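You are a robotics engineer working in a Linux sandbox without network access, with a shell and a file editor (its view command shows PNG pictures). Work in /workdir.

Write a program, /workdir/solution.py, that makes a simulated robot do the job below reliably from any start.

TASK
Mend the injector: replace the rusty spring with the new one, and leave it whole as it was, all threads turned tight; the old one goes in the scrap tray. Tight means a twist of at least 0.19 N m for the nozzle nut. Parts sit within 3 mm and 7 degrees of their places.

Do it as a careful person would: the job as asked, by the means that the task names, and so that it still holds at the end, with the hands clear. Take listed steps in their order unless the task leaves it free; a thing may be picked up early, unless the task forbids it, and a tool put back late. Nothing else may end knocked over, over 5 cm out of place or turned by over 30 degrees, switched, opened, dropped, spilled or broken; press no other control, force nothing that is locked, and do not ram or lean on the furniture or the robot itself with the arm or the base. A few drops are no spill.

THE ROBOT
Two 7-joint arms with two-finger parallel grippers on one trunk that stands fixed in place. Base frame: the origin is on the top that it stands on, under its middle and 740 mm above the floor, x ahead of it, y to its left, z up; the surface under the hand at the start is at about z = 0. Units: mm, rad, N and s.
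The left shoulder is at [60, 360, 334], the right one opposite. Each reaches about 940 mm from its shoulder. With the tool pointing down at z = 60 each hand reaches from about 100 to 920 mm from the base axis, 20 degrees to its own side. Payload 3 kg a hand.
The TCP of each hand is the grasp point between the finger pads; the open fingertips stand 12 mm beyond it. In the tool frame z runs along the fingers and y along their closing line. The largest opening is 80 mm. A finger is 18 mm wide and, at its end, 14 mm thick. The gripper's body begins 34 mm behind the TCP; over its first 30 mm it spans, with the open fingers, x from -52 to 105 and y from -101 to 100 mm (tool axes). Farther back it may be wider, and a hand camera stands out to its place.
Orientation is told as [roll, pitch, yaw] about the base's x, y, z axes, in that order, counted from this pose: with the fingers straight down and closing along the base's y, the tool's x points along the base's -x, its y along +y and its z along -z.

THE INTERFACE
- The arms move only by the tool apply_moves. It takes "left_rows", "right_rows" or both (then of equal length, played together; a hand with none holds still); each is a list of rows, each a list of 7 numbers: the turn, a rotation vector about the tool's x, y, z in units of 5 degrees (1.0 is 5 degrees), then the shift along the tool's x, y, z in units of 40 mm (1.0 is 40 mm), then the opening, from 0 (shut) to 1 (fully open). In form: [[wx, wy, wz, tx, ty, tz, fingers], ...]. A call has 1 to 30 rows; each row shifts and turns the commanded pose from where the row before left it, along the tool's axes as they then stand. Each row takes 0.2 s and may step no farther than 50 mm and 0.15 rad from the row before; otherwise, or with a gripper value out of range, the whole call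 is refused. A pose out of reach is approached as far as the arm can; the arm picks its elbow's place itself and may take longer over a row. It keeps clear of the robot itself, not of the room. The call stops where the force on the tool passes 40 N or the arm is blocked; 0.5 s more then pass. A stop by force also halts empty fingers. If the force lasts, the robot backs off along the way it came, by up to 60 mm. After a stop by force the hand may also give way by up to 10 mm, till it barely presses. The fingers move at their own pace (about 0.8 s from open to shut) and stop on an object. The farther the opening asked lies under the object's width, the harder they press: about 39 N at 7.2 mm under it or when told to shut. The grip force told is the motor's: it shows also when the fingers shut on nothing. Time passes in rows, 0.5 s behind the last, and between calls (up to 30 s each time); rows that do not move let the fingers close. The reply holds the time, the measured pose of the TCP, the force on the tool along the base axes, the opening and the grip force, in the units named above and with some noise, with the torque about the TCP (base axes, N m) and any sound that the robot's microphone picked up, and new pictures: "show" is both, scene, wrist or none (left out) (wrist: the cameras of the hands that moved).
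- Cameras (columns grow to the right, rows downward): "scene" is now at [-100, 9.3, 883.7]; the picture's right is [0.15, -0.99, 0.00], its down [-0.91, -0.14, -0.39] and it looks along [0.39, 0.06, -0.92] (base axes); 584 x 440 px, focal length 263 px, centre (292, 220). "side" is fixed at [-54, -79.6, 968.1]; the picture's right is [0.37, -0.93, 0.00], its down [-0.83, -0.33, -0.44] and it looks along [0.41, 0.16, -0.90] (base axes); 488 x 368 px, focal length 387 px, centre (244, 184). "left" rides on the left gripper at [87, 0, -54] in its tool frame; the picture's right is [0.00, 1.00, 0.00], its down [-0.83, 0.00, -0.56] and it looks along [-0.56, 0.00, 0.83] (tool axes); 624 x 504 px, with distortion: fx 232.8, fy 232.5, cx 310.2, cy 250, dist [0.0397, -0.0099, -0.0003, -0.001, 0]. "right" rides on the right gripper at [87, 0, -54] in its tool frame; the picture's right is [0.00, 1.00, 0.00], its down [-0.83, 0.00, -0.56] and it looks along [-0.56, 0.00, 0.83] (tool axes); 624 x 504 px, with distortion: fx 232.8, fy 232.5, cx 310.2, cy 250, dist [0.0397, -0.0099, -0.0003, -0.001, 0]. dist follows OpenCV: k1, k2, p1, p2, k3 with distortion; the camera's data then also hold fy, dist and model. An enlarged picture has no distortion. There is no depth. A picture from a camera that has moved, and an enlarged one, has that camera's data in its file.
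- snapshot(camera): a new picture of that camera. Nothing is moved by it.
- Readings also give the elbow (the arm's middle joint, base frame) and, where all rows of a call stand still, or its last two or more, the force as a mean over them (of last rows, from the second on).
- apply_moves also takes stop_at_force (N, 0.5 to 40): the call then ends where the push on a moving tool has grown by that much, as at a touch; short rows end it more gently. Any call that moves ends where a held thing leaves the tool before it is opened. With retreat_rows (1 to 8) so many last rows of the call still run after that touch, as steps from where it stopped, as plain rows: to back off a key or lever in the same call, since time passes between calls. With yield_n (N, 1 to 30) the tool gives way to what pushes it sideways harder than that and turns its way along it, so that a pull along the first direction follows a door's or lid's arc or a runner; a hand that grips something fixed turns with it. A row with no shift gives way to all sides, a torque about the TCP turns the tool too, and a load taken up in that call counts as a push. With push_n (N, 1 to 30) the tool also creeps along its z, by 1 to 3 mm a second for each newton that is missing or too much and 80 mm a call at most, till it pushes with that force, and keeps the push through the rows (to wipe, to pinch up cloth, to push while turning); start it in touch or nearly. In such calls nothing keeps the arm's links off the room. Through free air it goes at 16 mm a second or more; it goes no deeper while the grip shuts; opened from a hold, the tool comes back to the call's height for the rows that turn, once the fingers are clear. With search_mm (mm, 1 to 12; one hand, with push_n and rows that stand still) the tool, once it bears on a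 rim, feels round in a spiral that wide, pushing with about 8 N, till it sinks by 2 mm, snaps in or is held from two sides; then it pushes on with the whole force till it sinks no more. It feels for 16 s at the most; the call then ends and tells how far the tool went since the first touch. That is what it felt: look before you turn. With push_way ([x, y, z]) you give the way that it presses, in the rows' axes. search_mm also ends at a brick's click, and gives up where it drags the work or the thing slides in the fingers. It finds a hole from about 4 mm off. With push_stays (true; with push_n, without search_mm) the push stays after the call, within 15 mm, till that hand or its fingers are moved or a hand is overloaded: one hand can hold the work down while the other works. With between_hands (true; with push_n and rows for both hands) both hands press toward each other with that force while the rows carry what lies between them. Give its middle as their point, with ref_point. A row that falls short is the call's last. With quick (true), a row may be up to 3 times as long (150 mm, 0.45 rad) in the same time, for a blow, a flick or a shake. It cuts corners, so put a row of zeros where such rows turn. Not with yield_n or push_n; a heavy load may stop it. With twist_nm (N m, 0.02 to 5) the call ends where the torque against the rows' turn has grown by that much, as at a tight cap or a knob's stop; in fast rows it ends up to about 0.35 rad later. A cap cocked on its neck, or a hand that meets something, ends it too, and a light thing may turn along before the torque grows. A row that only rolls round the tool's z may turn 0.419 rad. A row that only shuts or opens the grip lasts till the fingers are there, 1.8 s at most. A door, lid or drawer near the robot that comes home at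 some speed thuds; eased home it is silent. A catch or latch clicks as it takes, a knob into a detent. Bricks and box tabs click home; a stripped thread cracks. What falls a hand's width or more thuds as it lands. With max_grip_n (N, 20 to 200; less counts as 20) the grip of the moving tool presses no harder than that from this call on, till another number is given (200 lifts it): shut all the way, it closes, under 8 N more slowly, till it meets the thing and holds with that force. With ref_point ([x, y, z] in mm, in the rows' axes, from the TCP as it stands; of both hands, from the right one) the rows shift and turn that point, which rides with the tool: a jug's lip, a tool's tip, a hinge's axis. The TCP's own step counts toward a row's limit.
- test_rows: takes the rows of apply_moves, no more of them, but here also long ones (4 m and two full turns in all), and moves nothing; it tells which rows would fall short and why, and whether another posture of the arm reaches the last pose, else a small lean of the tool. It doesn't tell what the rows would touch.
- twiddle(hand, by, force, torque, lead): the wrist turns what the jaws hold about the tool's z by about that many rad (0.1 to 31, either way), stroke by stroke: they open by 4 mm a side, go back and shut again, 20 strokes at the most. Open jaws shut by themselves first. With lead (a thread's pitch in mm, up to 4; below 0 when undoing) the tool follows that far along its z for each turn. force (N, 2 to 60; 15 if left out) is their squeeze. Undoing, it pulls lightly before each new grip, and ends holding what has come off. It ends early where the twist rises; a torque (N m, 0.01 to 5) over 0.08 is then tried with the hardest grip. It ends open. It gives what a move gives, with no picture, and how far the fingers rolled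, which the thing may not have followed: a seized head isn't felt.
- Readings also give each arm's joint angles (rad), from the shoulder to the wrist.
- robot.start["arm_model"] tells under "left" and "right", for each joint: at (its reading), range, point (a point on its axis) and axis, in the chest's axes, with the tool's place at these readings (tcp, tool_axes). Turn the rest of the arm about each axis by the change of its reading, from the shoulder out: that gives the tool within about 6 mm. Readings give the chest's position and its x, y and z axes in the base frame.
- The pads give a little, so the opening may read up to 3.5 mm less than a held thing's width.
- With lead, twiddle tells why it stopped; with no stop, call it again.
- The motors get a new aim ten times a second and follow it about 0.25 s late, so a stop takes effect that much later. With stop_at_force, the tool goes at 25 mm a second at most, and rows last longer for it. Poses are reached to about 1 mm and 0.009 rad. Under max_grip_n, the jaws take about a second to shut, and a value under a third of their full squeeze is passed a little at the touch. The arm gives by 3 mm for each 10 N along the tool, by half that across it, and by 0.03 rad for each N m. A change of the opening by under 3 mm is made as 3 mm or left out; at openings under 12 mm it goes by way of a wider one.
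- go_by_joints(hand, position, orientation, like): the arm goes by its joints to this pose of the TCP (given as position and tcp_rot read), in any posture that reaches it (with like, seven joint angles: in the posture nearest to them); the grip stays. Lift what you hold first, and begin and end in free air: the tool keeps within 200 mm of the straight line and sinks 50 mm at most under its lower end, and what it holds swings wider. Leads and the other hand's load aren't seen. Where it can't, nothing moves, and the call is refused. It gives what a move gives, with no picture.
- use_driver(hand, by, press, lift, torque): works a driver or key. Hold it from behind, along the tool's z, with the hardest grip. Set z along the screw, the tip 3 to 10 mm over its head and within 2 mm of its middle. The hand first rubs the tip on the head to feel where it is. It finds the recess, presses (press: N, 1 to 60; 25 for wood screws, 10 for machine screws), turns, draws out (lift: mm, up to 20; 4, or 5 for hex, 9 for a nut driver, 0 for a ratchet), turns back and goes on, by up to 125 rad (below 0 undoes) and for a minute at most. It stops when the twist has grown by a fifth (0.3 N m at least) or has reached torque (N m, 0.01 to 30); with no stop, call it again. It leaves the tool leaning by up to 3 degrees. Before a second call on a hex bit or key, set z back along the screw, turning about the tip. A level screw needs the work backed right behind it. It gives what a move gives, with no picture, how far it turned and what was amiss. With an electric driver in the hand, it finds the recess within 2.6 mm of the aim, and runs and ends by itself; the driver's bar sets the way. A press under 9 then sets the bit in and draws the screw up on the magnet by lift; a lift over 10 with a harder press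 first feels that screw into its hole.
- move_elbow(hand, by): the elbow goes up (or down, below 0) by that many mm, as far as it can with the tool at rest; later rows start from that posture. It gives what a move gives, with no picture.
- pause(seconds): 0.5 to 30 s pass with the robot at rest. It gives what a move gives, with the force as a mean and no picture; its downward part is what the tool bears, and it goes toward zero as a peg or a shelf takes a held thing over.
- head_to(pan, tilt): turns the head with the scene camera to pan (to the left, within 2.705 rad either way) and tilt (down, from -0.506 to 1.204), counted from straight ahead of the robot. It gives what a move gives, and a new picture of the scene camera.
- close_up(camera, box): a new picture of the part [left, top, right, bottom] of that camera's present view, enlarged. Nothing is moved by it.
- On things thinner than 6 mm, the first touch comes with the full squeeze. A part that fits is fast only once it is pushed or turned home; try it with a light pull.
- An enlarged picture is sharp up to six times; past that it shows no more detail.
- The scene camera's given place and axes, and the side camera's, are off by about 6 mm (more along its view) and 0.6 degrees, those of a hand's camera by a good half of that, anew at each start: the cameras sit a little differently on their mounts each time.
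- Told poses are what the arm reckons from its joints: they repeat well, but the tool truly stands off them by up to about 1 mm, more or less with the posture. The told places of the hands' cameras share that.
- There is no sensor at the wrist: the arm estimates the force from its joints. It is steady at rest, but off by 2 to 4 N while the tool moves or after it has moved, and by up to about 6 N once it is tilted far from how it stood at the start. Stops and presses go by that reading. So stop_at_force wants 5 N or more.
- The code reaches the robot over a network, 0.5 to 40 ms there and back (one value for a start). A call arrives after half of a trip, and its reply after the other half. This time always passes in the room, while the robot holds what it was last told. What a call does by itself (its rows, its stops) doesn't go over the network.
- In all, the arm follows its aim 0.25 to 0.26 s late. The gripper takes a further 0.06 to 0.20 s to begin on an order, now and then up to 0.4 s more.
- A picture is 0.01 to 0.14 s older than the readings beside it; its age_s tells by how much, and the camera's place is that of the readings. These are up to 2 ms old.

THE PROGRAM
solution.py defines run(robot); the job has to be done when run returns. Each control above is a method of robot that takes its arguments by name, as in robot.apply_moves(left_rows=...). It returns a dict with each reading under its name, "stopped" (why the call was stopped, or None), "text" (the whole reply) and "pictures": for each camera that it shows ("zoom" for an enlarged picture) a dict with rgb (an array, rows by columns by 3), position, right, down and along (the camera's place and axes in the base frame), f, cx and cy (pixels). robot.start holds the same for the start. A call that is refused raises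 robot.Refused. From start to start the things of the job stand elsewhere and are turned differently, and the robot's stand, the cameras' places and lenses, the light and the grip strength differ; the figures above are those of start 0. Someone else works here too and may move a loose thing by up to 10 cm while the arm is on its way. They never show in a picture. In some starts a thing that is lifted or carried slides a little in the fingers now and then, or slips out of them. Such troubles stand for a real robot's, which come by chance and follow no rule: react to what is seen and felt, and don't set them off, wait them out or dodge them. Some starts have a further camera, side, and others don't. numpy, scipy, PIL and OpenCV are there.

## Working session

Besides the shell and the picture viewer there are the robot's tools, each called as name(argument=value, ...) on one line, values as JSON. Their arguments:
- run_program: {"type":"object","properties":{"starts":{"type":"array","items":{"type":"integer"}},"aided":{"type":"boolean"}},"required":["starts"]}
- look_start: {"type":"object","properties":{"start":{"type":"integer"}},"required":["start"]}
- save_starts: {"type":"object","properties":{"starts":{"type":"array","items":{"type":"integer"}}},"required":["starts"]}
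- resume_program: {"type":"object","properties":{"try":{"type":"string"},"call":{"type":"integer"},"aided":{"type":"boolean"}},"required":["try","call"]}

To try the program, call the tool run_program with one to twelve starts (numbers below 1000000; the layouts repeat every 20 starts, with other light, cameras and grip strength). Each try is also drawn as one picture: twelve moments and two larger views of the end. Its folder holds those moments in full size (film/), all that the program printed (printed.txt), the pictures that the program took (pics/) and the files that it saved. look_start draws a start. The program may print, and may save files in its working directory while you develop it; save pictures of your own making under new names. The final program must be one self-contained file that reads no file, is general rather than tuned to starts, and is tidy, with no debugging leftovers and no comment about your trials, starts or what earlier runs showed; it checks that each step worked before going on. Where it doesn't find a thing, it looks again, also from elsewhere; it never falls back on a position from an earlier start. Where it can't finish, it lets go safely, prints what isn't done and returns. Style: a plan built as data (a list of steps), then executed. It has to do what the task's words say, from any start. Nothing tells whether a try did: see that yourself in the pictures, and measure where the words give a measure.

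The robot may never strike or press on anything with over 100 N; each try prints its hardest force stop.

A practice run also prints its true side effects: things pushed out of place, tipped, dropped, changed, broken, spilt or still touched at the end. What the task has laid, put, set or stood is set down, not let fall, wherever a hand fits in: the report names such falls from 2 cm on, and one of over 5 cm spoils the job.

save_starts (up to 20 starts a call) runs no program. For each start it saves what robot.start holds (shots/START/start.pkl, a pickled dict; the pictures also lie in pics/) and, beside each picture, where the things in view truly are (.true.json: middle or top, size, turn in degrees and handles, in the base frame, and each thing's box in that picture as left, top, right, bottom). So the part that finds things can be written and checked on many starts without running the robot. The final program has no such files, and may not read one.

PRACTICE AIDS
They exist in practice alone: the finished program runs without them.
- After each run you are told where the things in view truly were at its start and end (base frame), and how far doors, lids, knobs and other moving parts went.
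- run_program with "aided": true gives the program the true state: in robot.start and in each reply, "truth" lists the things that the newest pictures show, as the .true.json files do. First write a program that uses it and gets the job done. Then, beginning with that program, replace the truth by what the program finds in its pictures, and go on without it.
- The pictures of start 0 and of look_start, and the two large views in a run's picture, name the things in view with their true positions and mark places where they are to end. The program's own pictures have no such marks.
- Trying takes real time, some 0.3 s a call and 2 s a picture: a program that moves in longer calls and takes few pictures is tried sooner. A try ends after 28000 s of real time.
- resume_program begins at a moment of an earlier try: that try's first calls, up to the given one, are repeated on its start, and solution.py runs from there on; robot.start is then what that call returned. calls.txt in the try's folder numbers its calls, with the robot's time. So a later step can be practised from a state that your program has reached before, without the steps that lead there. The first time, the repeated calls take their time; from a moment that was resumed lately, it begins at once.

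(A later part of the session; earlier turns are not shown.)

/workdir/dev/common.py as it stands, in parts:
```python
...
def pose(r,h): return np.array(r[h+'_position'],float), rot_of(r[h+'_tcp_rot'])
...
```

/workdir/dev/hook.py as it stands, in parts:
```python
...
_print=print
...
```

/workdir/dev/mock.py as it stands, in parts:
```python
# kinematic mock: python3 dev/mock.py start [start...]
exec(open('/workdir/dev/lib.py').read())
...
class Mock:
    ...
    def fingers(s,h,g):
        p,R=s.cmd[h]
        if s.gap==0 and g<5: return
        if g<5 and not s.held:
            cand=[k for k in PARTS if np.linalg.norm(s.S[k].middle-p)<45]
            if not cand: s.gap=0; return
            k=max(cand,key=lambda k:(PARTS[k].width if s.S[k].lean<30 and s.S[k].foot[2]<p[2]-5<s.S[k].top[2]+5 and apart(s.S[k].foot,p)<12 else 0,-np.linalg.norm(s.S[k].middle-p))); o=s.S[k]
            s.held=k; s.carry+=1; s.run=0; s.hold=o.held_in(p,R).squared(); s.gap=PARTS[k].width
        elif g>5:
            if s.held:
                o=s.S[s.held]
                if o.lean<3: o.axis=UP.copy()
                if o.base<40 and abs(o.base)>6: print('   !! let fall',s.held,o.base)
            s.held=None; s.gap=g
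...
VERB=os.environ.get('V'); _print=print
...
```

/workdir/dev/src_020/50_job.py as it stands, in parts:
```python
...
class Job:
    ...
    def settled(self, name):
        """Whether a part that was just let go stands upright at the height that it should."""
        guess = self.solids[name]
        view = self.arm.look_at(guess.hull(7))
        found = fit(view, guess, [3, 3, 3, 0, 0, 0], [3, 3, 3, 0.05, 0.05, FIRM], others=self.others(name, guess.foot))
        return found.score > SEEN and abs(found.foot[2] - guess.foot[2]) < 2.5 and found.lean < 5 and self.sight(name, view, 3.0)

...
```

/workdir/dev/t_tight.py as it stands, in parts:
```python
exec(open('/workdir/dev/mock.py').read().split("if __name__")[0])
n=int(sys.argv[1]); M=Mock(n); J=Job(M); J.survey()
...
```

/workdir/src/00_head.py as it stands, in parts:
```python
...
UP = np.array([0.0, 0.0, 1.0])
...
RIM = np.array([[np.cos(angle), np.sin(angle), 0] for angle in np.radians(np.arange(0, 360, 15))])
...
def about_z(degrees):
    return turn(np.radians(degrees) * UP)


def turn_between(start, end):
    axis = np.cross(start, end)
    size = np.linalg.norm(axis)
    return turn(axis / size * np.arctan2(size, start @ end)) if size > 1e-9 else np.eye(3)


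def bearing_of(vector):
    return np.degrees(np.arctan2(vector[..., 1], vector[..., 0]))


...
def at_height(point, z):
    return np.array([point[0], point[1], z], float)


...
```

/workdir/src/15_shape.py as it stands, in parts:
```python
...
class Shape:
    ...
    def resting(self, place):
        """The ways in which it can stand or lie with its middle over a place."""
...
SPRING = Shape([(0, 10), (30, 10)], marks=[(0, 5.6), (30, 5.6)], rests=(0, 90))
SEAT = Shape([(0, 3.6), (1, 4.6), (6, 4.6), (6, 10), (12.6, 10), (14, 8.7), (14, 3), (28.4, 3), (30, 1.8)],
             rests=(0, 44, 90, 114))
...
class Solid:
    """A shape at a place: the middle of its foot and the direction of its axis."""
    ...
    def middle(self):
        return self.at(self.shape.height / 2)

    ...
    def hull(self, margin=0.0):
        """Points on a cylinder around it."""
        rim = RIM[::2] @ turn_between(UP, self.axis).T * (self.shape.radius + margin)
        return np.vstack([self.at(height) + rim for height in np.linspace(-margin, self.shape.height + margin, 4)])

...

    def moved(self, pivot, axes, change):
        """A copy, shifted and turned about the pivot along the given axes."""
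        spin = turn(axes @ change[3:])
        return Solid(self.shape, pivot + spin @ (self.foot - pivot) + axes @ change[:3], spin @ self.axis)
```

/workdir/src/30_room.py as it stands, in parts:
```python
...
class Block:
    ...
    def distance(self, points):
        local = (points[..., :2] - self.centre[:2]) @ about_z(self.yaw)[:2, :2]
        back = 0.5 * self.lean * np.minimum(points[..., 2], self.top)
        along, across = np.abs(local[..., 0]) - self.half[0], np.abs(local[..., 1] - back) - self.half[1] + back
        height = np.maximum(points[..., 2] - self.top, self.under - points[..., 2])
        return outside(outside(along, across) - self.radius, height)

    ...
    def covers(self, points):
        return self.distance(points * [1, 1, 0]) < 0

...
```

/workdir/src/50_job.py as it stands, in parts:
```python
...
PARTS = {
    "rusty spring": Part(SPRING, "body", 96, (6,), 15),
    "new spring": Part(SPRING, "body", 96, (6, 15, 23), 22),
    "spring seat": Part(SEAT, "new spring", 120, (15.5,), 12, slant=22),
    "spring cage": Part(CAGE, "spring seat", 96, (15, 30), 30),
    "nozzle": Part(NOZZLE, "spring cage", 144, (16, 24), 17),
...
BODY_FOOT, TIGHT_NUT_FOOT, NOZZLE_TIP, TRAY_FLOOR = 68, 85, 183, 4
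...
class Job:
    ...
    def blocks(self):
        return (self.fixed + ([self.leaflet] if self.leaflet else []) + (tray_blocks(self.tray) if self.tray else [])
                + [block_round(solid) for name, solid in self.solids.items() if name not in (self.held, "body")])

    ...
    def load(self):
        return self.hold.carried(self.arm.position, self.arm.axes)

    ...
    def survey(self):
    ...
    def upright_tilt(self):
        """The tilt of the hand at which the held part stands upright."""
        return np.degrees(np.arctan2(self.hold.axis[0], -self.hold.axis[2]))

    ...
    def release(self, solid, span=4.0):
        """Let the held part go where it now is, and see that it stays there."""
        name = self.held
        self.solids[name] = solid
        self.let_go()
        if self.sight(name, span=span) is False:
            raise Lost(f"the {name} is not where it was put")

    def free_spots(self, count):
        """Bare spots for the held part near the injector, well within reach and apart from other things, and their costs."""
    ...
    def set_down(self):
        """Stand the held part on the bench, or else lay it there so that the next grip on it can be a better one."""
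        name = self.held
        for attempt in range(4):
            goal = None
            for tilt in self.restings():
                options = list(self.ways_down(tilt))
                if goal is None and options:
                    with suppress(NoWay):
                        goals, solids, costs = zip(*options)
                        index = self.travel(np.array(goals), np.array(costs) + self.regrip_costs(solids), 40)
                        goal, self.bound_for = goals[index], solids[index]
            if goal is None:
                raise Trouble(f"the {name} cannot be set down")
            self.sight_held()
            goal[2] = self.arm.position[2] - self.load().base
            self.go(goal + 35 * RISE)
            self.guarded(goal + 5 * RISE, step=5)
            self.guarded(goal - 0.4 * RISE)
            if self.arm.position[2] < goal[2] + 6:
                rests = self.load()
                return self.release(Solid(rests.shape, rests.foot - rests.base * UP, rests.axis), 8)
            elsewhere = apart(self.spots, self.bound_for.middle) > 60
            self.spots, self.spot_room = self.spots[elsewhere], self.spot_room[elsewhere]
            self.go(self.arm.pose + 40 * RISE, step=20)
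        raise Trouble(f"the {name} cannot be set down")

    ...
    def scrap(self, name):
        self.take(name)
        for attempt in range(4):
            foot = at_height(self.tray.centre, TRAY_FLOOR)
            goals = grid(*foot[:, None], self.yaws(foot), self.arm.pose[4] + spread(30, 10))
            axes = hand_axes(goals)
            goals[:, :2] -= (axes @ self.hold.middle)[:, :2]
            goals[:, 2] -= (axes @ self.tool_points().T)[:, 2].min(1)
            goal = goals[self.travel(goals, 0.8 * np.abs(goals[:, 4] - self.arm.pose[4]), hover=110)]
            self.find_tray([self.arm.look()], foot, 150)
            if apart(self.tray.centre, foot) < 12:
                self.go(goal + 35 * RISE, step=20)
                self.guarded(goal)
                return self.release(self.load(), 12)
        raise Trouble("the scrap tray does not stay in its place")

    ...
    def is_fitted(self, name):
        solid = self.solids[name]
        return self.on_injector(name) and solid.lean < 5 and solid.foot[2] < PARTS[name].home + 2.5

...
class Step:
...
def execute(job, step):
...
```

```bash
cd /workdir && python3 - <<'EOF'
s=open('src/15_shape.py').read()
s=s.replace('''    def moved(self, pivot, axes, change):''','''    def settled(self, floor):
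        """A copy that has tipped about its lowest point to the nearest lean at which it can rest on a floor."""
        lean = np.radians(min(self.shape.rests, key=lambda rest: abs(rest - self.lean)))
        axis = np.sin(lean) * about_z(bearing_of(self.axis))[:, 0] + np.cos(lean) * UP
        pivot = min(self.hull(), key=lambda point: point[2])
        foot = pivot + turn_between(self.axis, axis) @ (self.foot - pivot)
        return Solid(self.shape, foot + (floor - Solid(self.shape, foot, axis).base) * UP, axis)

    def moved(self, pivot, axes, change):''')
open('src/15_shape.py','w').write(s)
s=open('src/50_job.py').read()
s=s.replace('''                rests = self.load()
                return self.release(Solid(rests.shape, rests.foot - rests.base * UP, rests.axis), 8)
''','''                return self.release(self.load().settled(0), 8)
''')
s=s.replace("return self.release(self.load(), 12)","return self.release(self.load().settled(TRAY_FLOOR), 12)")
open('src/50_job.py','w').write(s)
s=open('dev/mock.py').read()
s=s.replace("if o.lean<3: o.axis=UP.copy()","if o.lean<3: o.axis=UP.copy()\n                elif o.base<10: s.S[s.held]=o.settled(max(o.base,0))")
open('dev/mock.py','w').write(s)
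EOF
export OMP_NUM_THREADS=1 OPENBLAS_NUM_THREADS=1; (for k in 1 2; do SEED=$k python3 dev/mock.py 0 2 9 ; done > /tmp/a.txt 2>&1 &  for k in 1 2; do SEED=$k python3 dev/mock.py 12 5 13; done > /tmp/b.txt 2>&1; wait); cut -c1-170 /tmp/a.txt /tmp/b.txt
```

```text
start 0
   DROP nozzle lean 111 bearing 150 at [255. 315.   0.] room 95
Taking stock: the nozzle is not in the fingers.
   set_down nozzle [373.  31.  17. -24.  35.] z [132. 132.] room [34, 42, 5] slack [0.92] cost 64.0
   set_down nozzle [239. 260.  16. 179. -21.] z [56. 56.] room [35, 33, 27] slack [0.82] cost 171.0
   set_down nozzle [373.  31.  17. -24.  35.] z [132. 132.] room [14, 32, 5] slack [0.95] cost 81.0
   take None [373.  32.  17. -39.  25.] z [60. 62.] room [35, 36, 10] slack [0.77] cost 58.0
   no way set_down nozzle [102. 151.  17. -20. -65.]
   set_down nozzle [233. 259.  17.  14.  35.] z [132. 132.] room [34, 38, 24] slack [0.73] cost 18.0
   set_down nozzle [233. 259.  17.  29.  25.] z [127. 127.] room [34, 34, 35] slack [0.78] cost 44.0
   take None [233. 259.  17.  29.  30.] z [61. 62.] room [49, 36, 30] slack [0.72] cost 35.0
   fit_on nozzle [258.  78. 161. 141. -60.] z [185. 185.] room [23, 25, 66] slack [0.58] cost 28.0
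The injector is mended.
   sim 749 calls 273 elbow 3 cpu 92 MB 198 q3,q5 max [1.45 1.19]
start 2
   DROP rusty spring lean 90 bearing 45 at [747. -63.   0.] room 4
Taking stock: the rusty spring is not in the fingers.
   no way take None [747. -63.  17.  29. -30.]
   no way take None [747. -63.  17.  37. -30.]
   no way take None [747. -63.  17.  13. -30.]
The injector is mended.
   sim 684 calls 231 elbow 0 cpu 60 MB 198 q3,q5 max [0.42 0.38]
start 9
   take None [ 651. -204.   35.  165.    0.] z [138. 138.] room [52, 64, 3] slack [0.98] cost 99.0
   DROP spring seat lean 90 bearing 60 at [ 793. -420.    0.] room 43
Taking stock: the spring seat is not in the fingers.
   set_down spring seat [ 609. -142.   22.   66.   35.] z [197. 197.] room [34, 93, 3] slack [0.83] cost 86.0
   no way set_down spring seat [ 606. -273.   16.  -97.  -26.]
   no way set_down spring seat [ 605. -277.   17.  -97.   35.]
   set_down spring seat [ 609. -142.   22.   66.   35.] z [137. 137.] room [22, 52, 3] slack [0.84] cost 90.0
   no way set_down spring seat [ 606. -273.   16.  -97.  -26.]
   no way set_down spring seat [ 605. -277.   17.  -97.   35.]
   set_down spring seat [ 609. -142.   22.   66.   35.] z [137. 137.] room [22, 52, 3] slack [0.84] cost 90.0
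   no way set_down spring seat [ 606. -273.   16.  -97.  -26.]
   no way set_down spring seat [ 605. -277.   17.  -97.   35.]
   set_down spring seat [ 609. -142.   22.   66.   35.] z [137. 137.] room [22, 52, 3] slack [0.84] cost 90.0
   no way set_down spring seat [ 606. -273.   16.  -97.  -26.]
   no way set_down spring seat [ 605. -277.   17.  -97.   35.]
   set_down spring seat [ 609. -142.   22.   66.   35.] z [137. 137.] room [22, 52, 3] slack [0.84] cost 90.0
   no way set_down spring seat [ 606. -273.   16.  -97.  -26.]
   no way set_down spring seat [ 605. -277.   17.  -97.   35.]
   set_down spring seat [ 609. -142.   22.   66.   35.] z [137. 137.] room [22, 52, 3] slack [0.84] cost 90.0
   no way set_down spring seat [ 606. -273.   16.  -97.  -26.]
   no way set_down spring seat [ 605. -277.   17.  -97.   35.]
   set_down spring seat [ 609. -142.   22.   66.   35.] z [137. 137.] room [22, 52, 3] slack [0.84] cost 90.0
   no way set_down spring seat [ 606. -273.   16.  -97.  -26.]
   no way set_down spring seat [ 605. -277.   17.  -97.   35.]
   set_down spring seat [ 609. -142.   22.   66.   35.] z [137. 137.] room [22, 52, 3] slack [0.84] cost 90.0
   no way set_down spring seat [ 606. -273.   16.  -97.  -26.]
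   no way set_down spring seat [ 605. -277.   17.  -97.   35.]
   set_down spring seat [ 609. -142.   22.   66.   35.] z [137. 137.] room [22, 52, 3] slack [0.84] cost 90.0
   no way set_down spring seat [ 606. -273.   16.  -97.  -26.]
   no way set_down spring seat [ 605. -277.   17.  -97.   35.]
   set_down spring seat [ 609. -142.   22.   66.   35.] z [137. 137.] room [22, 52, 3] slack [0.84] cost 90.0
   no way set_down spring seat [ 606. -273.   16.  -97.  -26.]
   no way set_down spring seat [ 605. -277.   17.  -97.   35.]
   set_down spring seat [ 609. -142.   22.   66.   35.] z [137. 137.] room [22, 52, 3] slack [0.84] cost 90.0
   no way set_down spring seat [ 606. -273.   16.  -97.  -26.]
   no way set_down spring seat [ 605. -277.   17.  -97.   35.]
Stopped: a step keeps failing. Not done: fit the spring seat; fit the spring cage; fit the nozzle; set the nozzle nut on its thread; screw the nozzle nut tight; take the 
   sim 576 calls 327 elbow 3 cpu 98 MB 224 q3,q5 max [0.73 0.6 ]
start 0
   DROP nozzle nut lean 180 bearing 0 at [235. -24.   0.] room 8
Taking stock: the nozzle nut is not in the fingers.
   take None [235. -24.  73. 153. -40.] z [188. 188.] room [63, 37, 19] slack [0.43] cost 24.0
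   set_down nozzle nut [114. 159.  19.  26.  35.] z [161. 161.] room [27, 22, 13] slack [0.93] cost 41.0
   no way set_down nozzle nut [126. 139.  19. -19.  50.]
   no way set_down nozzle nut [ 95. 150.  73. -19. -45.]
   set_down nozzle nut [ 95. 150.  73. 191. -40.] z [243. 243.] room [21, 35, 33] slack [0.91] cost 185.0
   take None [ 95. 150.  73. 191. -35.] z [118. 118.] room [38, 37, 37] slack [0.88] cost 3.0
   no way set_down nozzle nut [ 75. 157.  19. 161.  35.]
   no way set_down nozzle nut [126. 139.  19. -19.  55.]
   no way set_down nozzle nut [ 95. 150.  73. -19. -45.]
   set_down nozzle nut [ 95. 150.  73. 191. -35.] z [113. 113.] room [37, 37, 37] slack [0.88] cost 165.0
   take None [ 95. 150.  73. 191. -35.] z [118. 118.] room [38, 37, 37] slack [0.88] cost 3.0
   no way set_down nozzle nut [ 75. 157.  19. 161.  35.]
   no way set_down nozzle nut [126. 139.  19. -19.  55.]
   no way set_down nozzle nut [ 95. 150.  73. -19. -45.]
   set_down nozzle nut [ 95. 150.  73. 191. -35.] z [113. 113.] room [37, 37, 37] slack [0.88] cost 165.0
   take None [ 95. 150.  73. 191. -35.] z [118. 118.] room [38, 37, 37] slack [0.88] cost 3.0
   no way set_down nozzle nut [ 75. 157.  19. 161.  35.]
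   no way set_down nozzle nut [126. 139.  19. -19.  55.]
   no way set_down nozzle nut [ 95. 150.  73. -19. -45.]
   set_down nozzle nut [ 95. 150.  73. 191. -35.] z [113. 113.] room [37, 37, 37] slack [0.88] cost 165.0
   take None [ 95. 150.  73. 191. -35.] z [118. 118.] room [38, 37, 37] slack [0.88] cost 3.0
   no way set_down nozzle nut [ 75. 157.  19. 161.  35.]
   no way set_down nozzle nut [126. 139.  19. -19.  55.]
   no way set_down nozzle nut [ 95. 150.  73. -19. -45.]
   set_down nozzle nut [ 95. 150.  73. 191. -35.] z [113. 113.] room [37, 37, 37] slack [0.88] cost 165.0
   take None [ 95. 150.  73. 191. -35.] z [118. 118.] room [38, 37, 37] slack [0.88] cost 3.0
   no way set_down nozzle nut [ 75. 157.  19. 161.  35.]
   no way set_down nozzle nut [126. 139.  19. -19.  55.]
   no way set_down nozzle nut [ 95. 150.  73. -19. -45.]
   set_down nozzle nut [ 95. 150.  73. 191. -35.] z [113. 113.] room [37, 37, 37] slack [0.88] cost 165.0
   take None [ 95. 150.  73. 191. -35.] z [118. 118.] room [38, 37, 37] slack [0.88] cost 3.0
   no way set_down nozzle nut [ 75. 157.  19. 161.  35.]
   no way set_down nozzle nut [126. 139.  19. -19.  55.]
   no way set_down nozzle nut [ 95. 150.  73. -19. -45.]
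   set_down nozzle nut [ 95. 150.  73. 191. -35.] z [113. 113.] room [37, 37, 37] slack [0.88] cost 165.0
   take None [ 95. 150.  73. 191. -35.] z [118. 118.] room [38, 37, 37] slack [0.88] cost 3.0
   no way set_down nozzle nut [ 75. 157.  19. 161.  35.]
   no way set_down nozzle nut [126. 139.  19. -19.  55.]
   no way set_down nozzle nut [ 95. 150.  73. -19. -45.]
   set_down nozzle nut [ 95. 150.  73. 191. -35.] z [113. 113.] room [37, 37, 37] slack [0.88] cost 165.0
   take None [ 95. 150.  73. 191. -35.] z [118. 118.] room [38, 37, 37] slack [0.88] cost 3.0
   no way set_down nozzle nut [ 75. 157.  19. 161.  35.]
   no way set_down nozzle nut [126. 139.  19. -19.  55.]
   no way set_down nozzle nut [ 95. 150.  73. -19. -45.]
   set_down nozzle nut [ 95. 150.  73. 191. -35.] z [113. 113.] room [37, 37, 37] slack [0.88] cost 165.0
   take None [ 95. 150.  73. 191. -35.] z [118. 118.] room [38, 37, 37] slack [0.88] cost 3.0
   no way set_down nozzle nut [ 75. 157.  19. 161.  35.]
   no way set_down nozzle nut [126. 139.  19. -19.  55.]
   no way set_down nozzle nut [ 95. 150.  73. -19. -45.]
   set_down nozzle nut [ 95. 150.  73. 191. -35.] z [113. 113.] room [37, 37, 37] slack [0.88] cost 165.0
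   take None [ 95. 150.  73. 191. -35.] z [118. 118.] room [38, 37, 37] slack [0.88] cost 3.0
   no way set_down nozzle nut [ 75. 157.  19. 161.  35.]
   no way set_down nozzle nut [126. 139.  19. -19.  55.]
   no way set_down nozzle nut [ 95. 150.  73. -19. -45.]
   set_down nozzle nut [ 95. 150.  73. 191. -35.] z [113. 113.] room [37, 37, 37] slack [0.88] cost 165.0
   take None [ 95. 150.  73. 191. -35.] z [118. 118.] room [38, 37, 37] slack [0.88] cost 3.0
   no way set_down nozzle nut [ 75. 157.  19. 161.  35.]
   no way set_down nozzle nut [126. 139.  19. -19.  55.]
   no way set_down nozzle nut [ 95. 150.  73. -19. -45.]
   set_down nozzle nut [ 95. 150.  73. 191. -35.] z [113. 113.] room [37, 37, 37] slack [0.88] cost 165.0
Stopped: a step keeps failing. Not done: rest the spring seat on the nut; put the rusty spring in the scrap tray; fit the new spring; fit the spring seat; fit the spring 
   sim 480 calls 282 elbow 0 cpu 111 MB 175 q3,q5 max [0.53 0.98]
start 2
   DROP spring cage lean 180 bearing 0 at [657. -85.   0.] room 13
Taking stock: the spring cage is not in the fingers.
   take None [657. -85.  40. 160. -35.] z [192. 192.] room [135, 45, 13] slack [0.65] cost 30.0
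   set_down spring cage [691.   4.  17. 135.  35.] z [272. 272.] room [24, 118, 21] slack [0.72] cost 30.0
   no way set_down spring cage [ 488. -176.   14.  -80.   55.]
   no way set_down spring cage [ 485. -160.   40.  -80.  -45.]
   set_down spring cage [ 725. -300.   40.  140.  -35.] z [150. 150.] room [17, 47, 25] slack [0.55] cost 190.0
   take None [ 725. -300.   40.  140.  -35.] z [85. 85.] room [70, 37, 25] slack [0.55] cost 8.0
   set_down spring cage [ 730. -304.   17.  -40.   35.] z [92. 92.] room [48, 77, 24] slack [0.45] cost 17.0
   no way set_down spring cage [ 488. -176.   14.  -80.   55.]
   no way set_down spring cage [ 485. -160.   40.  -80.  -45.]
   set_down spring cage [ 725. -300.   40.  140.  -35.] z [80. 80.] room [47, 40, 25] slack [0.55] cost 172.0
   take None [ 725. -300.   40.  140.  -35.] z [85. 85.] room [70, 37, 25] slack [0.55] cost 8.0
   set_down spring cage [ 730. -304.   17.  -40.   35.] z [92. 92.] room [48, 77, 24] slack [0.45] cost 17.0
   no way set_down spring cage [ 488. -176.   14.  -80.   55.]
   no way set_down spring cage [ 485. -160.   40.  -80.  -45.]
   set_down spring cage [ 725. -300.   40.  140.  -35.] z [80. 80.] room [47, 40, 25] slack [0.55] cost 172.0
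   take None [ 725. -300.   40.  140.  -35.] z [85. 85.] room [70, 37, 25] slack [0.55] cost 8.0
   set_down spring cage [ 730. -304.   17.  -40.   35.] z [92. 92.] room [48, 77, 24] slack [0.45] cost 17.0
   no way set_down spring cage [ 488. -176.   14.  -80.   55.]
   no way set_down spring cage [ 485. -160.   40.  -80.  -45.]
   set_down spring cage [ 725. -300.   40.  140.  -35.] z [80. 80.] room [47, 40, 25] slack [0.55] cost 172.0
   take None [ 725. -300.   40.  140.  -35.] z [85. 85.] room [70, 37, 25] slack [0.55] cost 8.0
   set_down spring cage [ 730. -304.   17.  -40.   35.] z [92. 92.] room [48, 77, 24] slack [0.45] cost 17.0
   no way set_down spring cage [ 488. -176.   14.  -80.   55.]
   no way set_down spring cage [ 485. -160.   40.  -80.  -45.]
   set_down spring cage [ 725. -300.   40.  140.  -35.] z [80. 80.] room [47, 40, 25] slack [0.55] cost 172.0
   take None [ 725. -300.   40.  140.  -35.] z [85. 85.] room [70, 37, 25] slack [0.55] cost 8.0
   set_down spring cage [ 730. -304.   17.  -40.   35.] z [92. 92.] room [48, 77, 24] slack [0.45] cost 17.0
   no way set_down spring cage [ 488. -176.   14.  -80.   55.]
   no way set_down spring cage [ 485. -160.   40.  -80.  -45.]
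   set_down spring cage [ 725. -300.   40.  140.  -35.] z [80. 80.] room [47, 40, 25] slack [0.55] cost 172.0
   take None [ 725. -300.   40.  140.  -35.] z [85. 85.] room [70, 37, 25] slack [0.55] cost 8.0
   set_down spring cage [ 730. -304.   17.  -40.   35.] z [92. 92.] room [48, 77, 24] slack [0.45] cost 17.0
   no way set_down spring cage [ 488. -176.   14.  -80.   55.]
   no way set_down spring cage [ 485. -160.   40.  -80.  -45.]
   set_down spring cage [ 725. -300.   40.  140.  -35.] z [80. 80.] room [47, 40, 25] slack [0.55] cost 172.0
   take None [ 725. -300.   40.  140.  -35.] z [85. 85.] room [70, 37, 25] slack [0.55] cost 8.0
   set_down spring cage [ 730. -304.   17.  -40.   35.] z [92. 92.] room [48, 77, 24] slack [0.45] cost 17.0
   no way set_down spring cage [ 488. -176.   14.  -80.   55.]
   no way set_down spring cage [ 485. -160.   40.  -80.  -45.]
   set_down spring cage [ 725. -300.   40.  140.  -35.] z [80. 80.] room [47, 40, 25] slack [0.55] cost 172.0
   take None [ 725. -300.   40.  140.  -35.] z [85. 85.] room [70, 37, 25] slack [0.55] cost 8.0
   set_down spring cage [ 730. -304.   17.  -40.   35.] z [92. 92.] room [48, 77, 24] slack [0.45] cost 17.0
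   no way set_down spring cage [ 488. -176.   14.  -80.   55.]
   no way set_down spring cage [ 485. -160.   40.  -80.  -45.]
   set_down spring cage [ 725. -300.   40.  140.  -35.] z [80. 80.] room [47, 40, 25] slack [0.55] cost 172.0
   take None [ 725. -300.   40.  140.  -35.] z [85. 85.] room [70, 37, 25] slack [0.55] cost 8.0
   set_down spring cage [ 730. -304.   17.  -40.   35.] z [92. 92.] room [48, 77, 24] slack [0.45] cost 17.0
   no way set_down spring cage [ 488. -176.   14.  -80.   55.]
   no way set_down spring cage [ 485. -160.   40.  -80.  -45.]
   set_down spring cage [ 725. -300.   40.  140.  -35.] z [80. 80.] room [47, 40, 25] slack [0.55] cost 172.0
   take None [ 725. -300.   40.  140.  -35.] z [85. 85.] room [70, 37, 25] slack [0.55] cost 8.0
   set_down spring cage [ 730. -304.   17.  -40.   35.] z [92. 92.] room [48, 77, 24] slack [0.45] cost 17.0
   no way set_down spring cage [ 488. -176.   14.  -80.   55.]
   no way set_down spring cage [ 485. -160.   40.  -80.  -45.]
   set_down spring cage [ 725. -300.   40.  140.  -35.] z [80. 80.] room [47, 40, 25] slack [0.55] cost 172.0
   take None [ 725. -300.   40.  140.  -35.] z [85. 85.] room [70, 37, 25] slack [0.55] cost 8.0
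   set_down spring cage [ 730. -304.   17.  -40.   35.] z [92. 92.] room [48, 77, 24] slack [0.45] cost 17.0
   no way set_down spring cage [ 488. -176.   14.  -80.   55.]
   no way set_down spring cage [ 485. -160.   40.  -80.  -45.]
   set_down spring cage [ 725. -300.   40.  140.  -35.] z [80. 80.] room [47, 40, 25] slack [0.55] cost 172.0
Stopped: a step keeps failing. Not done: fit the spring cage; fit the nozzle; set the nozzle nut on its thread; screw the nozzle nut tight; take the hand clear.
   sim 558 calls 338 elbow 0 cpu 112 MB 187 q3,q5 max [0.38 0.3 ]
start 9
   take None [ 651. -204.   35.  165.    0.] z [138. 138.] room [52, 64, 3] slack [0.98] cost 99.0
   DROP spring cage lean 90 bearing -45 at [ 620. -604.    0.] room 74
Taking stock: the spring cage is not in the fingers.
   take None [ 624. -609.   17.  -45.   30.] z [190.  62.] room [121, 34, 30] slack [0.71] cost 46.0
   fit_on spring cage [ 693. -232.  126.   42.  -60.] z [228. 228.] room [78, 82, 19] slack [0.71] cost 31.0
The injector is mended.
   sim 698 calls 229 elbow 3 cpu 54 MB 224 q3,q5 max [0.79 2.16]
start 12
   DROP spring cage lean 90 bearing -90 at [271. 190.   0.] room 16
Taking stock: the spring cage is not in the fingers.
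   take None [157. 228.  27. 178.   0.] z [97. 97.] room [40, 8, 4] slack [1.02] cost 97.0
   no way take None [271. 184.  17. 254. -30.]
   no way take None [271. 184.  17. 262. -30.]
   no way take None [271. 184.  17. 238. -30.]
   set_down spring cage [ 71. 160.  17.   2.  35.] z [132. 132.] room [14, 12, 13] slack [0.9] cost 67.0
   take None [113. 144.  17. 252.  25.] z [60. 62.] room [28, 12, 10] slack [0.68] cost 78.0
   no way fit_on spring cage [203. 231. 126. -29. -65.]
   no way set_down spring cage [ 62. 161.  30. -16. -65.]
   set_down spring cage [ 93. 194.  17. 251.  35.] z [62. 62.] room [31, 35, 8] slack [0.49] cost 34.0
   set_down spring cage [ 92. 195.  17. 236.  25.] z [57. 57.] room [31, 37, 24] slack [0.73] cost 57.0
   take None [ 92. 195.  17. 236.  30.] z [61. 62.] room [37, 33, 22] slack [0.76] cost 37.0
   no way fit_on spring cage [202. 231. 126. -29. -60.]
   no way set_down spring cage [ 62. 161.  30. -16. -60.]
   set_down spring cage [ 92. 195.  17. 236.  35.] z [35. 62.] room [33, 21, 10] slack [0.81] cost 32.0
   set_down spring cage [ 92. 195.  17. 236.  30.] z [57. 57.] room [34, 36, 22] slack [0.74] cost 55.0
   take None [ 92. 195.  17. 236.  30.] z [61. 62.] room [36, 33, 22] slack [0.73] cost 37.0
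   no way fit_on spring cage [202. 231. 126. -29. -60.]
   no way set_down spring cage [ 62. 161.  30. -16. -60.]
   set_down spring cage [ 92. 195.  17. 236.  35.] z [35. 62.] room [32, 21, 10] slack [0.81] cost 33.0
   set_down spring cage [ 92. 195.  17. 236.  30.] z [57. 57.] room [32, 35, 22] slack [0.73] cost 55.0
   take None [ 92. 195.  17. 236.  30.] z [61. 62.] room [35, 33, 22] slack [0.73] cost 37.0
   no way fit_on spring cage [202. 231. 126. -29. -60.]
   no way set_down spring cage [ 62. 161.  30. -16. -60.]
   set_down spring cage [ 92. 195.  17. 236.  35.] z [35. 62.] room [30, 21, 10] slack [0.81] cost 33.0
   set_down spring cage [ 92. 195.  17. 236.  30.] z [57. 57.] room [31, 34, 22] slack [0.72] cost 57.0
   take None [ 92. 195.  17. 236.  30.] z [61. 62.] room [33, 33, 22] slack [0.72] cost 37.0
   no way fit_on spring cage [202. 231. 126. -29. -60.]
   no way set_down spring cage [ 62. 161.  30. -16. -60.]
   set_down spring cage [ 92. 195.  17. 236.  35.] z [35. 62.] room [29, 21, 10] slack [0.81] cost 34.0
   set_down spring cage [ 92. 195.  17. 236.  30.] z [57. 57.] room [29, 32, 22] slack [0.72] cost 59.0
   take None [ 92. 195.  17. 236.  30.] z [61. 62.] room [32, 32, 22] slack [0.71] cost 38.0
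   no way fit_on spring cage [202. 231. 126. -29. -60.]
   no way set_down spring cage [ 62. 161.  30. -16. -60.]
   set_down spring cage [ 92. 195.  17. 236.  35.] z [35. 62.] room [27, 21, 10] slack [0.81] cost 35.0
   set_down spring cage [ 92. 195.  17. 236.  30.] z [57. 57.] room [27, 30, 22] slack [0.71] cost 61.0
   take None [ 92. 195.  17. 236.  30.] z [61. 62.] room [30, 30, 22] slack [0.7] cost 40.0
   no way fit_on spring cage [202. 231. 126. -29. -60.]
   no way set_down spring cage [ 62. 161.  30. -16. -60.]
   set_down spring cage [ 92. 195.  17. 236.  35.] z [35. 62.] room [25, 21, 10] slack [0.8] cost 36.0
   set_down spring cage [ 92. 195.  17. 236.  30.] z [57. 57.] room [25, 29, 22] slack [0.7] cost 63.0
   take None [ 92. 195.  17. 236.  30.] z [61. 62.] room [28, 28, 21] slack [0.69] cost 42.0
   no way fit_on spring cage [202. 231. 126. -29. -60.]
   no way set_down spring cage [ 62. 161.  30. -16. -60.]
   set_down spring cage [ 92. 195.  17. 236.  35.] z [35. 62.] room [23, 20, 10] slack [0.8] cost 37.0
   set_down spring cage [ 92. 195.  17. 236.  30.] z [57. 57.] room [23, 27, 20] slack [0.69] cost 68.0
   take None [ 92. 195.  17. 236.  25.] z [61. 62.] room [26, 27, 23] slack [0.61] cost 45.0
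   no way fit_on spring cage [203. 231. 126. -29. -65.]
   no way set_down spring cage [ 62. 161.  30. -16. -65.]
   set_down spring cage [ 93. 194.  17. 251.  35.] z [92. 92.] room [27, 32, 8] slack [0.4] cost 43.0
   set_down spring cage [ 93. 194.  17. 251.  25.] z [57. 57.] room [26, 30, 16] slack [0.54] cost 76.0
   take None [ 93. 194.  17. 251.  30.] z [61. 62.] room [33, 30, 19] slack [0.61] cost 41.0
   no way fit_on spring cage [202. 231. 126. -29. -60.]
   no way set_down spring cage [ 62. 161.  30. -16. -60.]
   set_down spring cage [ 93. 194.  17. 251.  35.] z [62. 62.] room [26, 33, 8] slack [0.38] cost 41.0
   set_down spring cage [ 93. 194.  17. 251.  30.] z [57. 57.] room [26, 33, 19] slack [0.53] cost 70.0
   take None [ 93. 194.  17. 251.  30.] z [61. 62.] room [33, 33, 19] slack [0.53] cost 40.0
   no way fit_on spring cage [202. 231. 126. -29. -60.]
   no way set_down spring cage [ 62. 161.  30. -16. -60.]
   set_down spring cage [ 93. 194.  17. 251.  35.] z [62. 62.] room [26, 33, 8] slack [0.38] cost 41.0
   set_down spring cage [ 93. 194.  17. 251.  30.] z [57. 57.] room [26, 33, 19] slack [0.53] cost 69.0
Stopped: a step keeps failing. Not done: fit the spring cage; fit the nozzle; set the nozzle nut on its thread; screw the nozzle nut tight; take the hand clear.
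   !! joint end [[ 2.55  0.63 -1.34  1.98 -2.16 -0.63 -0.53]]
   !! joint end [[ 2.6   0.64 -1.42  1.93 -2.21 -0.71 -0.47]]
   !! joint end [[ 2.63  0.65 -1.48  1.87 -2.25 -0.79 -0.42]]
   !! joint end [[ 2.64  0.65 -1.54  1.8  -2.28 -0.88 -0.38]]
   !! joint end [[ 2.64  0.65 -1.54  1.8  -2.28 -0.88 -0.38]]
   !! joint end [[ 2.64  0.65 -1.54  1.8  -2.28 -0.88 -0.38]]
   sim 560 calls 337 elbow 0 cpu 114 MB 197 q3,q5 max [1.54 2.33]
start 5
   DROP spring seat lean 90 bearing -135 at [392. 269.   0.] room 79
Taking stock: the spring seat is not in the fingers.
   set_down spring seat [124. 131.  22.   9.  35.] z [137. 137.] room [41, 55, 16] slack [0.89] cost 24.0
   no way set_down spring seat [180. 107.  15. -29.  56.]
   set_down spring seat [112. 130.  17.   9.  35.] z [132. 132.] room [40, 47, 18] slack [0.88] cost 21.0
   take None [428.  -9.  17. 194.  25.] z [90. 90.] room [70, 33, 29] slack [0.61] cost 105.0
   no way set_down spring seat [169. 113.  12. -29. -65.]
   set_down spring seat [417. -12.  22. 194.  35.] z [67. 67.] room [39, 37, 14] slack [0.63] cost 17.0
   set_down spring seat [122. 131.  16. 189. -21.] z [126. 126.] room [46, 34, 26] slack [0.77] cost 177.0
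   no way set_down spring seat [175. 110.  28. -29. -64.]
   set_down spring seat [417. -12.  22. 194.  35.] z [137. 137.] room [18, 20, 14] slack [0.66] cost 39.0
   take None [419.  -4.  22. 134.  25.] z [67. 67.] room [39, 37, 16] slack [0.75] cost 21.0
The injector is mended.
   sim 732 calls 261 elbow 0 cpu 93 MB 198 q3,q5 max [1.19 1.89]
start 13
   DROP spring seat lean 114 bearing -75 at [ 461. -110.    0.] room 2
Taking stock: the spring seat is not in the fingers.
   no way take None [ 460. -107.   17.  -91.  -30.]
   no way take None [ 460. -107.   17.  -83.  -30.]
   no way take None [ 460. -107.   17.  253.  -30.]
   no way take None [ 457. -111.   17.  183.  -40.]
   no way take None [ 460. -107.   17.  -91.  -30.]
   no way take None [ 460. -107.   17.  -83.  -30.]
   no way take None [ 460. -107.   17.  253.  -30.]
   take None [ 464. -109.   17.    3.   30.] z [159. 159.] room [130, 35, 1] slack [0.97] cost 120.0
   set_down spring seat [ 713. -342.   17.   43.   35.] z [192. 192.] room [27, 116, 24] slack [0.61] cost 22.0
   no way set_down spring seat [ 504. -174.   17.  -83.  -35.]
   set_down spring seat [ 713. -342.   17.   44.   35.] z [192. 192.] room [27, 116, 24] slack [0.61] cost 22.0
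   set_down spring seat [ 718. -337.   17.   47.   30.] z [187. 187.] room [27, 114, 30] slack [0.67] cost 56.0
   take None [ 713. -339.   17.  -31.   30.] z [61. 62.] room [74, 37, 30] slack [0.64] cost 109.0
   set_down spring seat [ 721. -346.   22.  -43.   35.] z [67. 67.] room [53, 52, 29] slack [0.55] cost 7.0
   no way set_down spring seat [ 504. -171.   14.  -83.  -40.]
   set_down spring seat [ 712. -339.   17.  -28.   35.] z [62. 62.] room [52, 47, 24] slack [0.47] cost 9.0
   take None [ 713. -338.   17.  -43.   30.] z [61. 62.] room [86, 46, 30] slack [0.69] cost 94.0
   no way set_down spring seat [ 504. -173.   12.  -83.  -60.]
   set_down spring seat [ 721. -346.   22.  -43.   35.] z [67. 67.] room [53, 52, 29] slack [0.55] cost 7.0
   take None [ 720. -347.   22.  -58.   35.] z [67. 67.] room [75, 37, 29] slack [0.67] cost 10.0
The injector is mended.
   sim 734 calls 265 elbow 2 cpu 76 MB 221 q3,q5 max [0.98 0.61]
start 12
   DROP nozzle nut lean 90 bearing 60 at [326. 217.   0.] room 34
Taking stock: the nozzle nut is not in the fingers.
   no way take None [337. 236.  19.  44. -30.]
   no way take None [337. 236.  19.  52. -30.]
   no way take None [337. 236.  19.  28. -30.]
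   take None [337. 236.  19. 224.  20.] z [102. 102.] room [45, 52, 1] slack [0.69] cost 236.0
   no way set_down nozzle nut [ 34. 165.  19. 166.  35.]
   set_down nozzle nut [ 76. 160.  19.   1.  35.] z [194. 194.] room [45, 19, 5] slack [0.94] cost 77.0
   set_down nozzle nut [ 76. 160.  19.   1.  35.] z [194. 194.] room [45, 19, 5] slack [0.94] cost 79.0
   set_down nozzle nut [ 76. 160.  19.   1.  35.] z [194. 194.] room [45, 19, 4] slack [0.94] cost 81.0
   set_down nozzle nut [ 76. 160.  19.   1.  35.] z [194. 194.] room [45, 19, 4] slack [0.94] cost 83.0
   set_down nozzle nut [ 76. 160.  19.   1.  35.] z [194. 194.] room [45, 19, 4] slack [0.94] cost 85.0
   set_down nozzle nut [ 76. 160.  19.   1.  35.] z [194. 194.] room [45, 19, 4] slack [0.94] cost 87.0
   set_down nozzle nut [ 76. 160.  19.   1.  35.] z [194. 194.] room [45, 19, 4] slack [0.94] cost 89.0
   set_down nozzle nut [ 76. 160.  19.   1.  35.] z [194. 194.] room [45, 19, 3] slack [0.94] cost 92.0
   set_down nozzle nut [ 76. 160.  19.   1.  35.] z [194. 194.] room [45, 19, 3] slack [0.94] cost 95.0
   set_down nozzle nut [ 76. 160.  19.   1.  35.] z [194. 194.] room [45, 18, 3] slack [0.94] cost 98.0
   set_down nozzle nut [ 76. 160.  19.   1.  35.] z [194. 194.] room [45, 18, 3] slack [0.94] cost 100.0
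Stopped: a step keeps failing. Not done: rest the spring seat on the nut; put the rusty spring in the scrap tray; fit the new spring; fit the spring seat; fit the spring 
   sim 489 calls 282 elbow 1 cpu 122 MB 196 q3,q5 max [0.65 0.51]
start 5
   DROP new spring lean 90 bearing -45 at [477. 187.   0.] room 9
Taking stock: the new spring is not in the fingers.
   no way take None [482. 182.  17. -61. -30.]
   no way take None [482. 182.  17. -53. -30.]
   no way take None [482. 182.  17. -77. -30.]
   no way take None [474. 184.  17. 213. -40.]
   no way take None [482. 182.  17. -61. -30.]
   no way take None [482. 182.  17. -53. -30.]
   take None [482. 182.  15. -13.  -5.] z [160. 160.] room [39, 27, 2] slack [0.74] cost 251.0
   set_down new spring [122. 131.  17.   9.  35.] z [192. 192.] room [22, 58, 11] slack [0.92] cost 41.0
   take None [432.  -8.  17.  14.  25.] z [59. 62.] room [66, 46, 21] slack [1.03] cost 41.0
   no way set_down new spring [169. 113.  22. -29. -65.]
   set_down new spring [122. 131.  17.   9.  35.] z [132. 132.] room [41, 61, 11] slack [0.86] cost 30.0
   set_down new spring [122. 131.  17.   9.  25.] z [127. 127.] room [41, 37, 19] slack [0.79] cost 63.0
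   take None [122. 131.  17.   9.  30.] z [61. 62.] room [60, 45, 18] slack [0.83] cost 42.0
   fit_on new spring [312. 129. 118. 168. -60.] z [144. 144.] room [48, 29, 8] slack [0.51] cost 49.0
The injector is mended.
   sim 738 calls 262 elbow 4 cpu 78 MB 198 q3,q5 max [1.22 0.82]
start 13
   DROP nozzle lean 111 bearing 30 at [ 525. -147.    0.] room 10
Taking stock: the nozzle is not in the fingers.
   set_down nozzle [ 663. -321.   17.   34.   35.] z [132. 132.] room [18, 38, 24] slack [0.72] cost 22.0
   set_down nozzle [ 662. -322.   17.   34.  -31.] z [127. 127.] room [10, 31, 10] slack [0.66] cost 91.0
   take None [ 663. -321.   17.   34.   30.] z [62. 62.] room [54, 36, 30] slack [0.74] cost 32.0
   fit_on nozzle [ 593. -133.  161.   53.  -60.] z [215. 215.] room [53, 112, 59] slack [0.67] cost 19.0
The injector is mended.
   sim 683 calls 230 elbow 0 cpu 64 MB 221 q3,q5 max [0.77 2.19]
```

```bash
cd /workdir && cat > dev/t_fall.py <<'EOF'
# python3 dev/t_fall.py first last : random fallen part, run until it is fitted
import sys; ARGS=sys.argv[1:]; sys.argv=sys.argv[:1]; __name__='x'
exec(open('/workdir/dev/mock.py').read())
if not VERB: print=lambda *a:None
ORDER=['new spring','spring seat','spring cage','nozzle','nozzle nut']
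def case(k):
    global M,J
    rng=np.random.default_rng(k); n=int(rng.integers(20)); name=ORDER[k%5]
    M=Mock(n); J=Job(M); _ho=J.hover_over; 
    J.survey(); c=J.centre; J.scrapped=True
    def put(q,o): M.S[q]=o; J.solids[q]=Solid(o.shape,o.foot.copy(),o.axis.copy(),.8)
    put('rusty spring',Solid(SPRING,at_height(J.tray.centre,4)))
    for q in ORDER[:ORDER.index(name)]: put(q,Solid(PARTS[q].shape,at_height(c,PARTS[q].home)))
    for q in ORDER[ORDER.index(name):]: J.solids.pop(q); M.S[q]=Solid(PARTS[q].shape,np.array([2000.,0,0]))
    for q in ORDER[ORDER.index(name)+1:][::-1]:
        if q=='spring seat': put(q,Solid(SEAT,M.S['nozzle nut'].top-6*UP)); continue
        J.hold=Solid(PARTS[q].shape,np.zeros(3)); put(q,Solid(PARTS[q].shape,J.free_spots(1)[0][0].copy()))
    sh=PARTS[name].shape; L=rng.choice({'new spring':[90],'spring seat':[114,114,114,44,90],'spring cage':[90,90,90,180],'nozzle':[111],'nozzle nut':[90,90,90,180]}[name])
    while 1:
        at=c+[*rng.normal(0,110,2),0]; o=[x for x in sh.resting(at) if abs(x.lean-L)<1]; o=o[rng.integers(len(o))]
        room=min(b.distance(o.hull()).min() for b in J.blocks())
        if room>-8 and room<1:
            for _ in range(12):
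                b=min(J.blocks(),key=lambda b:b.distance(o.hull()).min())
                if b.distance(o.hull()).min()>0.3: break
                o.foot=o.foot+max(RIM,key=lambda w:b.distance(o.hull()+w).min())
            room=min(b.distance(o.hull()).min() for b in J.blocks())
        if room>0 and not J.tray.covers(at) and not J.leaflet.covers(at): break
    put(name,o); M.lost=[name]; hist=[]; t0=time.time(); res='LOOP'
    _pull=J.pull
    def pull(q):
        r=_pull(q); hist.append(f'{M.lean0:.0f}@{J.arm.pose[4]:.0f}>{J.upright_tilt():.0f}'+('L' if abs(J.hold.axis[1])>.5 else '')); return r
    J.pull=pull; _rake=J.rake
    def rake(q):
        hist.append('rake'); o=M.S[q]; _g=J.guarded; ps=[]
        J.guarded=lambda g,**k:(ps.append(g),_g(g,**k))[1]
        try: _rake(q)
        finally:
            J.guarded=_g
            if len(ps)==2: o.foot=o.foot+(ps[1]-ps[0])[:3]; hist.append(str(round(np.linalg.norm((ps[1]-ps[0])[:3]))))
    J.rake=rake
    try:
        for i in range(7):
            M.lean0=M.S[name].lean
            execute(J,Step('',Job.install,None,(name,)))
            if J.is_fitted(name): res='ok'; break
    except Trouble as e: res='TROUBLE '+str(e)
    _print(k,'s',n,name,o.middle[:2].round().astype(int),'room',round(room),res,*hist[:6],f'{time.time()-t0:.0f}s',flush=True)
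for k in (range(int(ARGS[0]),int(ARGS[1])) if len(ARGS)==2 else [int(a) for a in ARGS[0].split(',')]):
    try: case(k)
    except Exception: _print(k,traceback.format_exc()[-500:])
EOF
cat > dev/fall.sh <<'EOF'
export OMP_NUM_THREADS=1 OPENBLAS_NUM_THREADS=1; cd /workdir
m=$(( ($1+$2)/2 )); python3 dev/t_fall.py $1 $m > /tmp/a.txt 2>&1 & python3 dev/t_fall.py $m $2 > /tmp/b.txt 2>&1; wait; cat /tmp/a.txt /tmp/b.txt > /tmp/fall.txt
EOF
chmod +x dev/fall.sh; grep -E "take |sight_held|stand_at|lay_down|>>" runs/020_start5/log.txt | grep -v fit# | cut -c1-110 | sed -n 8,60p | awk '{$1="";$2="";print}' | tr '\n' ';' | sed 's/array//g' | cut -c1-2500
```

```text
  sight_held (([-1.3, -0.1, 15.3]), ([ 0.2, -0.2]), True);  stand_at;  >> Done: put the nozzle on the bench.;  take spring cage;  sight_held (([-0.2, 0.1, 37.6]), ([ 0. , -0.2]), True);  stand_at;  sight_held (([-0.3, 0.1, 37.6]), ([ 0.1, -0.3]), True);  >> Done: put the spring cage on the bench.;  take spring seat;  sight_held (([-1. , -0.1, 19.5]), ([ 1.5, -0.1]), True);  stand_at nozzle nut;  sight_held (([-0.9, -0.1, 19.5]), ([ 1.4, -0.1]), True);  >> Done: rest the spring seat on the nut.;  take rusty spring;  sight_held (([-0.9, 0. , 24.2]), ([-0. , -0.2]), True);  sight_held (([-0.9, 0. , 24.2]), ([-0. , -0.2]), True);  >> Done: put the rusty spring in the scrap tray.;  take new spring;  sight_held (([ 0.1, 0.1, 26.9]), ([ 0.3, -0.4]), True);  stand_at body;  sight_held (([-0.1, 0. , 29.5]), ([ 0.9, -0.2]), True);  >> Done: fit the new spring.;  take spring seat;  sight_held (([-1.3, -0. , 19.7]), ([ 1.2, -0.1]), True);  stand_at new spring;  sight_held (([-1.2, -0. , 19.5]), ([ 1.5, -0.1]), True);  >> Done: fit the spring seat.;  take spring cage;  sight_held (([-0.3, -0. , 37.8]), ([-0.2, -0.1]), True);  stand_at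 spring seat;  take spring cage;  sight_held (([-25.9, -0. , 15.1]), ([52.2, -0. ]), True);  stand_at spring seat;  lay_down;  take spring cage;  sight_held (([24.6, -0.1, 15.5]), ([-52.1, -0. ]), True);  stand_at spring seat;  lay_down;  take spring cage;  sight_held (([24.7, -0. , 18.8]), ([-49.3, -0.1]), True);  stand_at spring seat;  sight_held (([24.1, -0. , 19.1]), ([-49.2, -0.1]), True);  >> Done: fit the spring cage.;  take nozzle;  sight_held (([ 8.9, -0.1, 12.7]), ([-50., 0.]), True);  stand_at spring cage;  sight_held (([ 8.7, -0.1, 13. ]), ([-49.9, -0.1]), True);  >> Done: fit the nozzle.;  take nozzle nut;  sight_held (([-1.9, 0.2, 70.5]), ([ 0.2, -0.2]), True);  stand_at nozzle;  take nozzle nut;  sight_held (([-1.7, 0.3, 70. ]), ([ 0.3, -0.3]), True);
```

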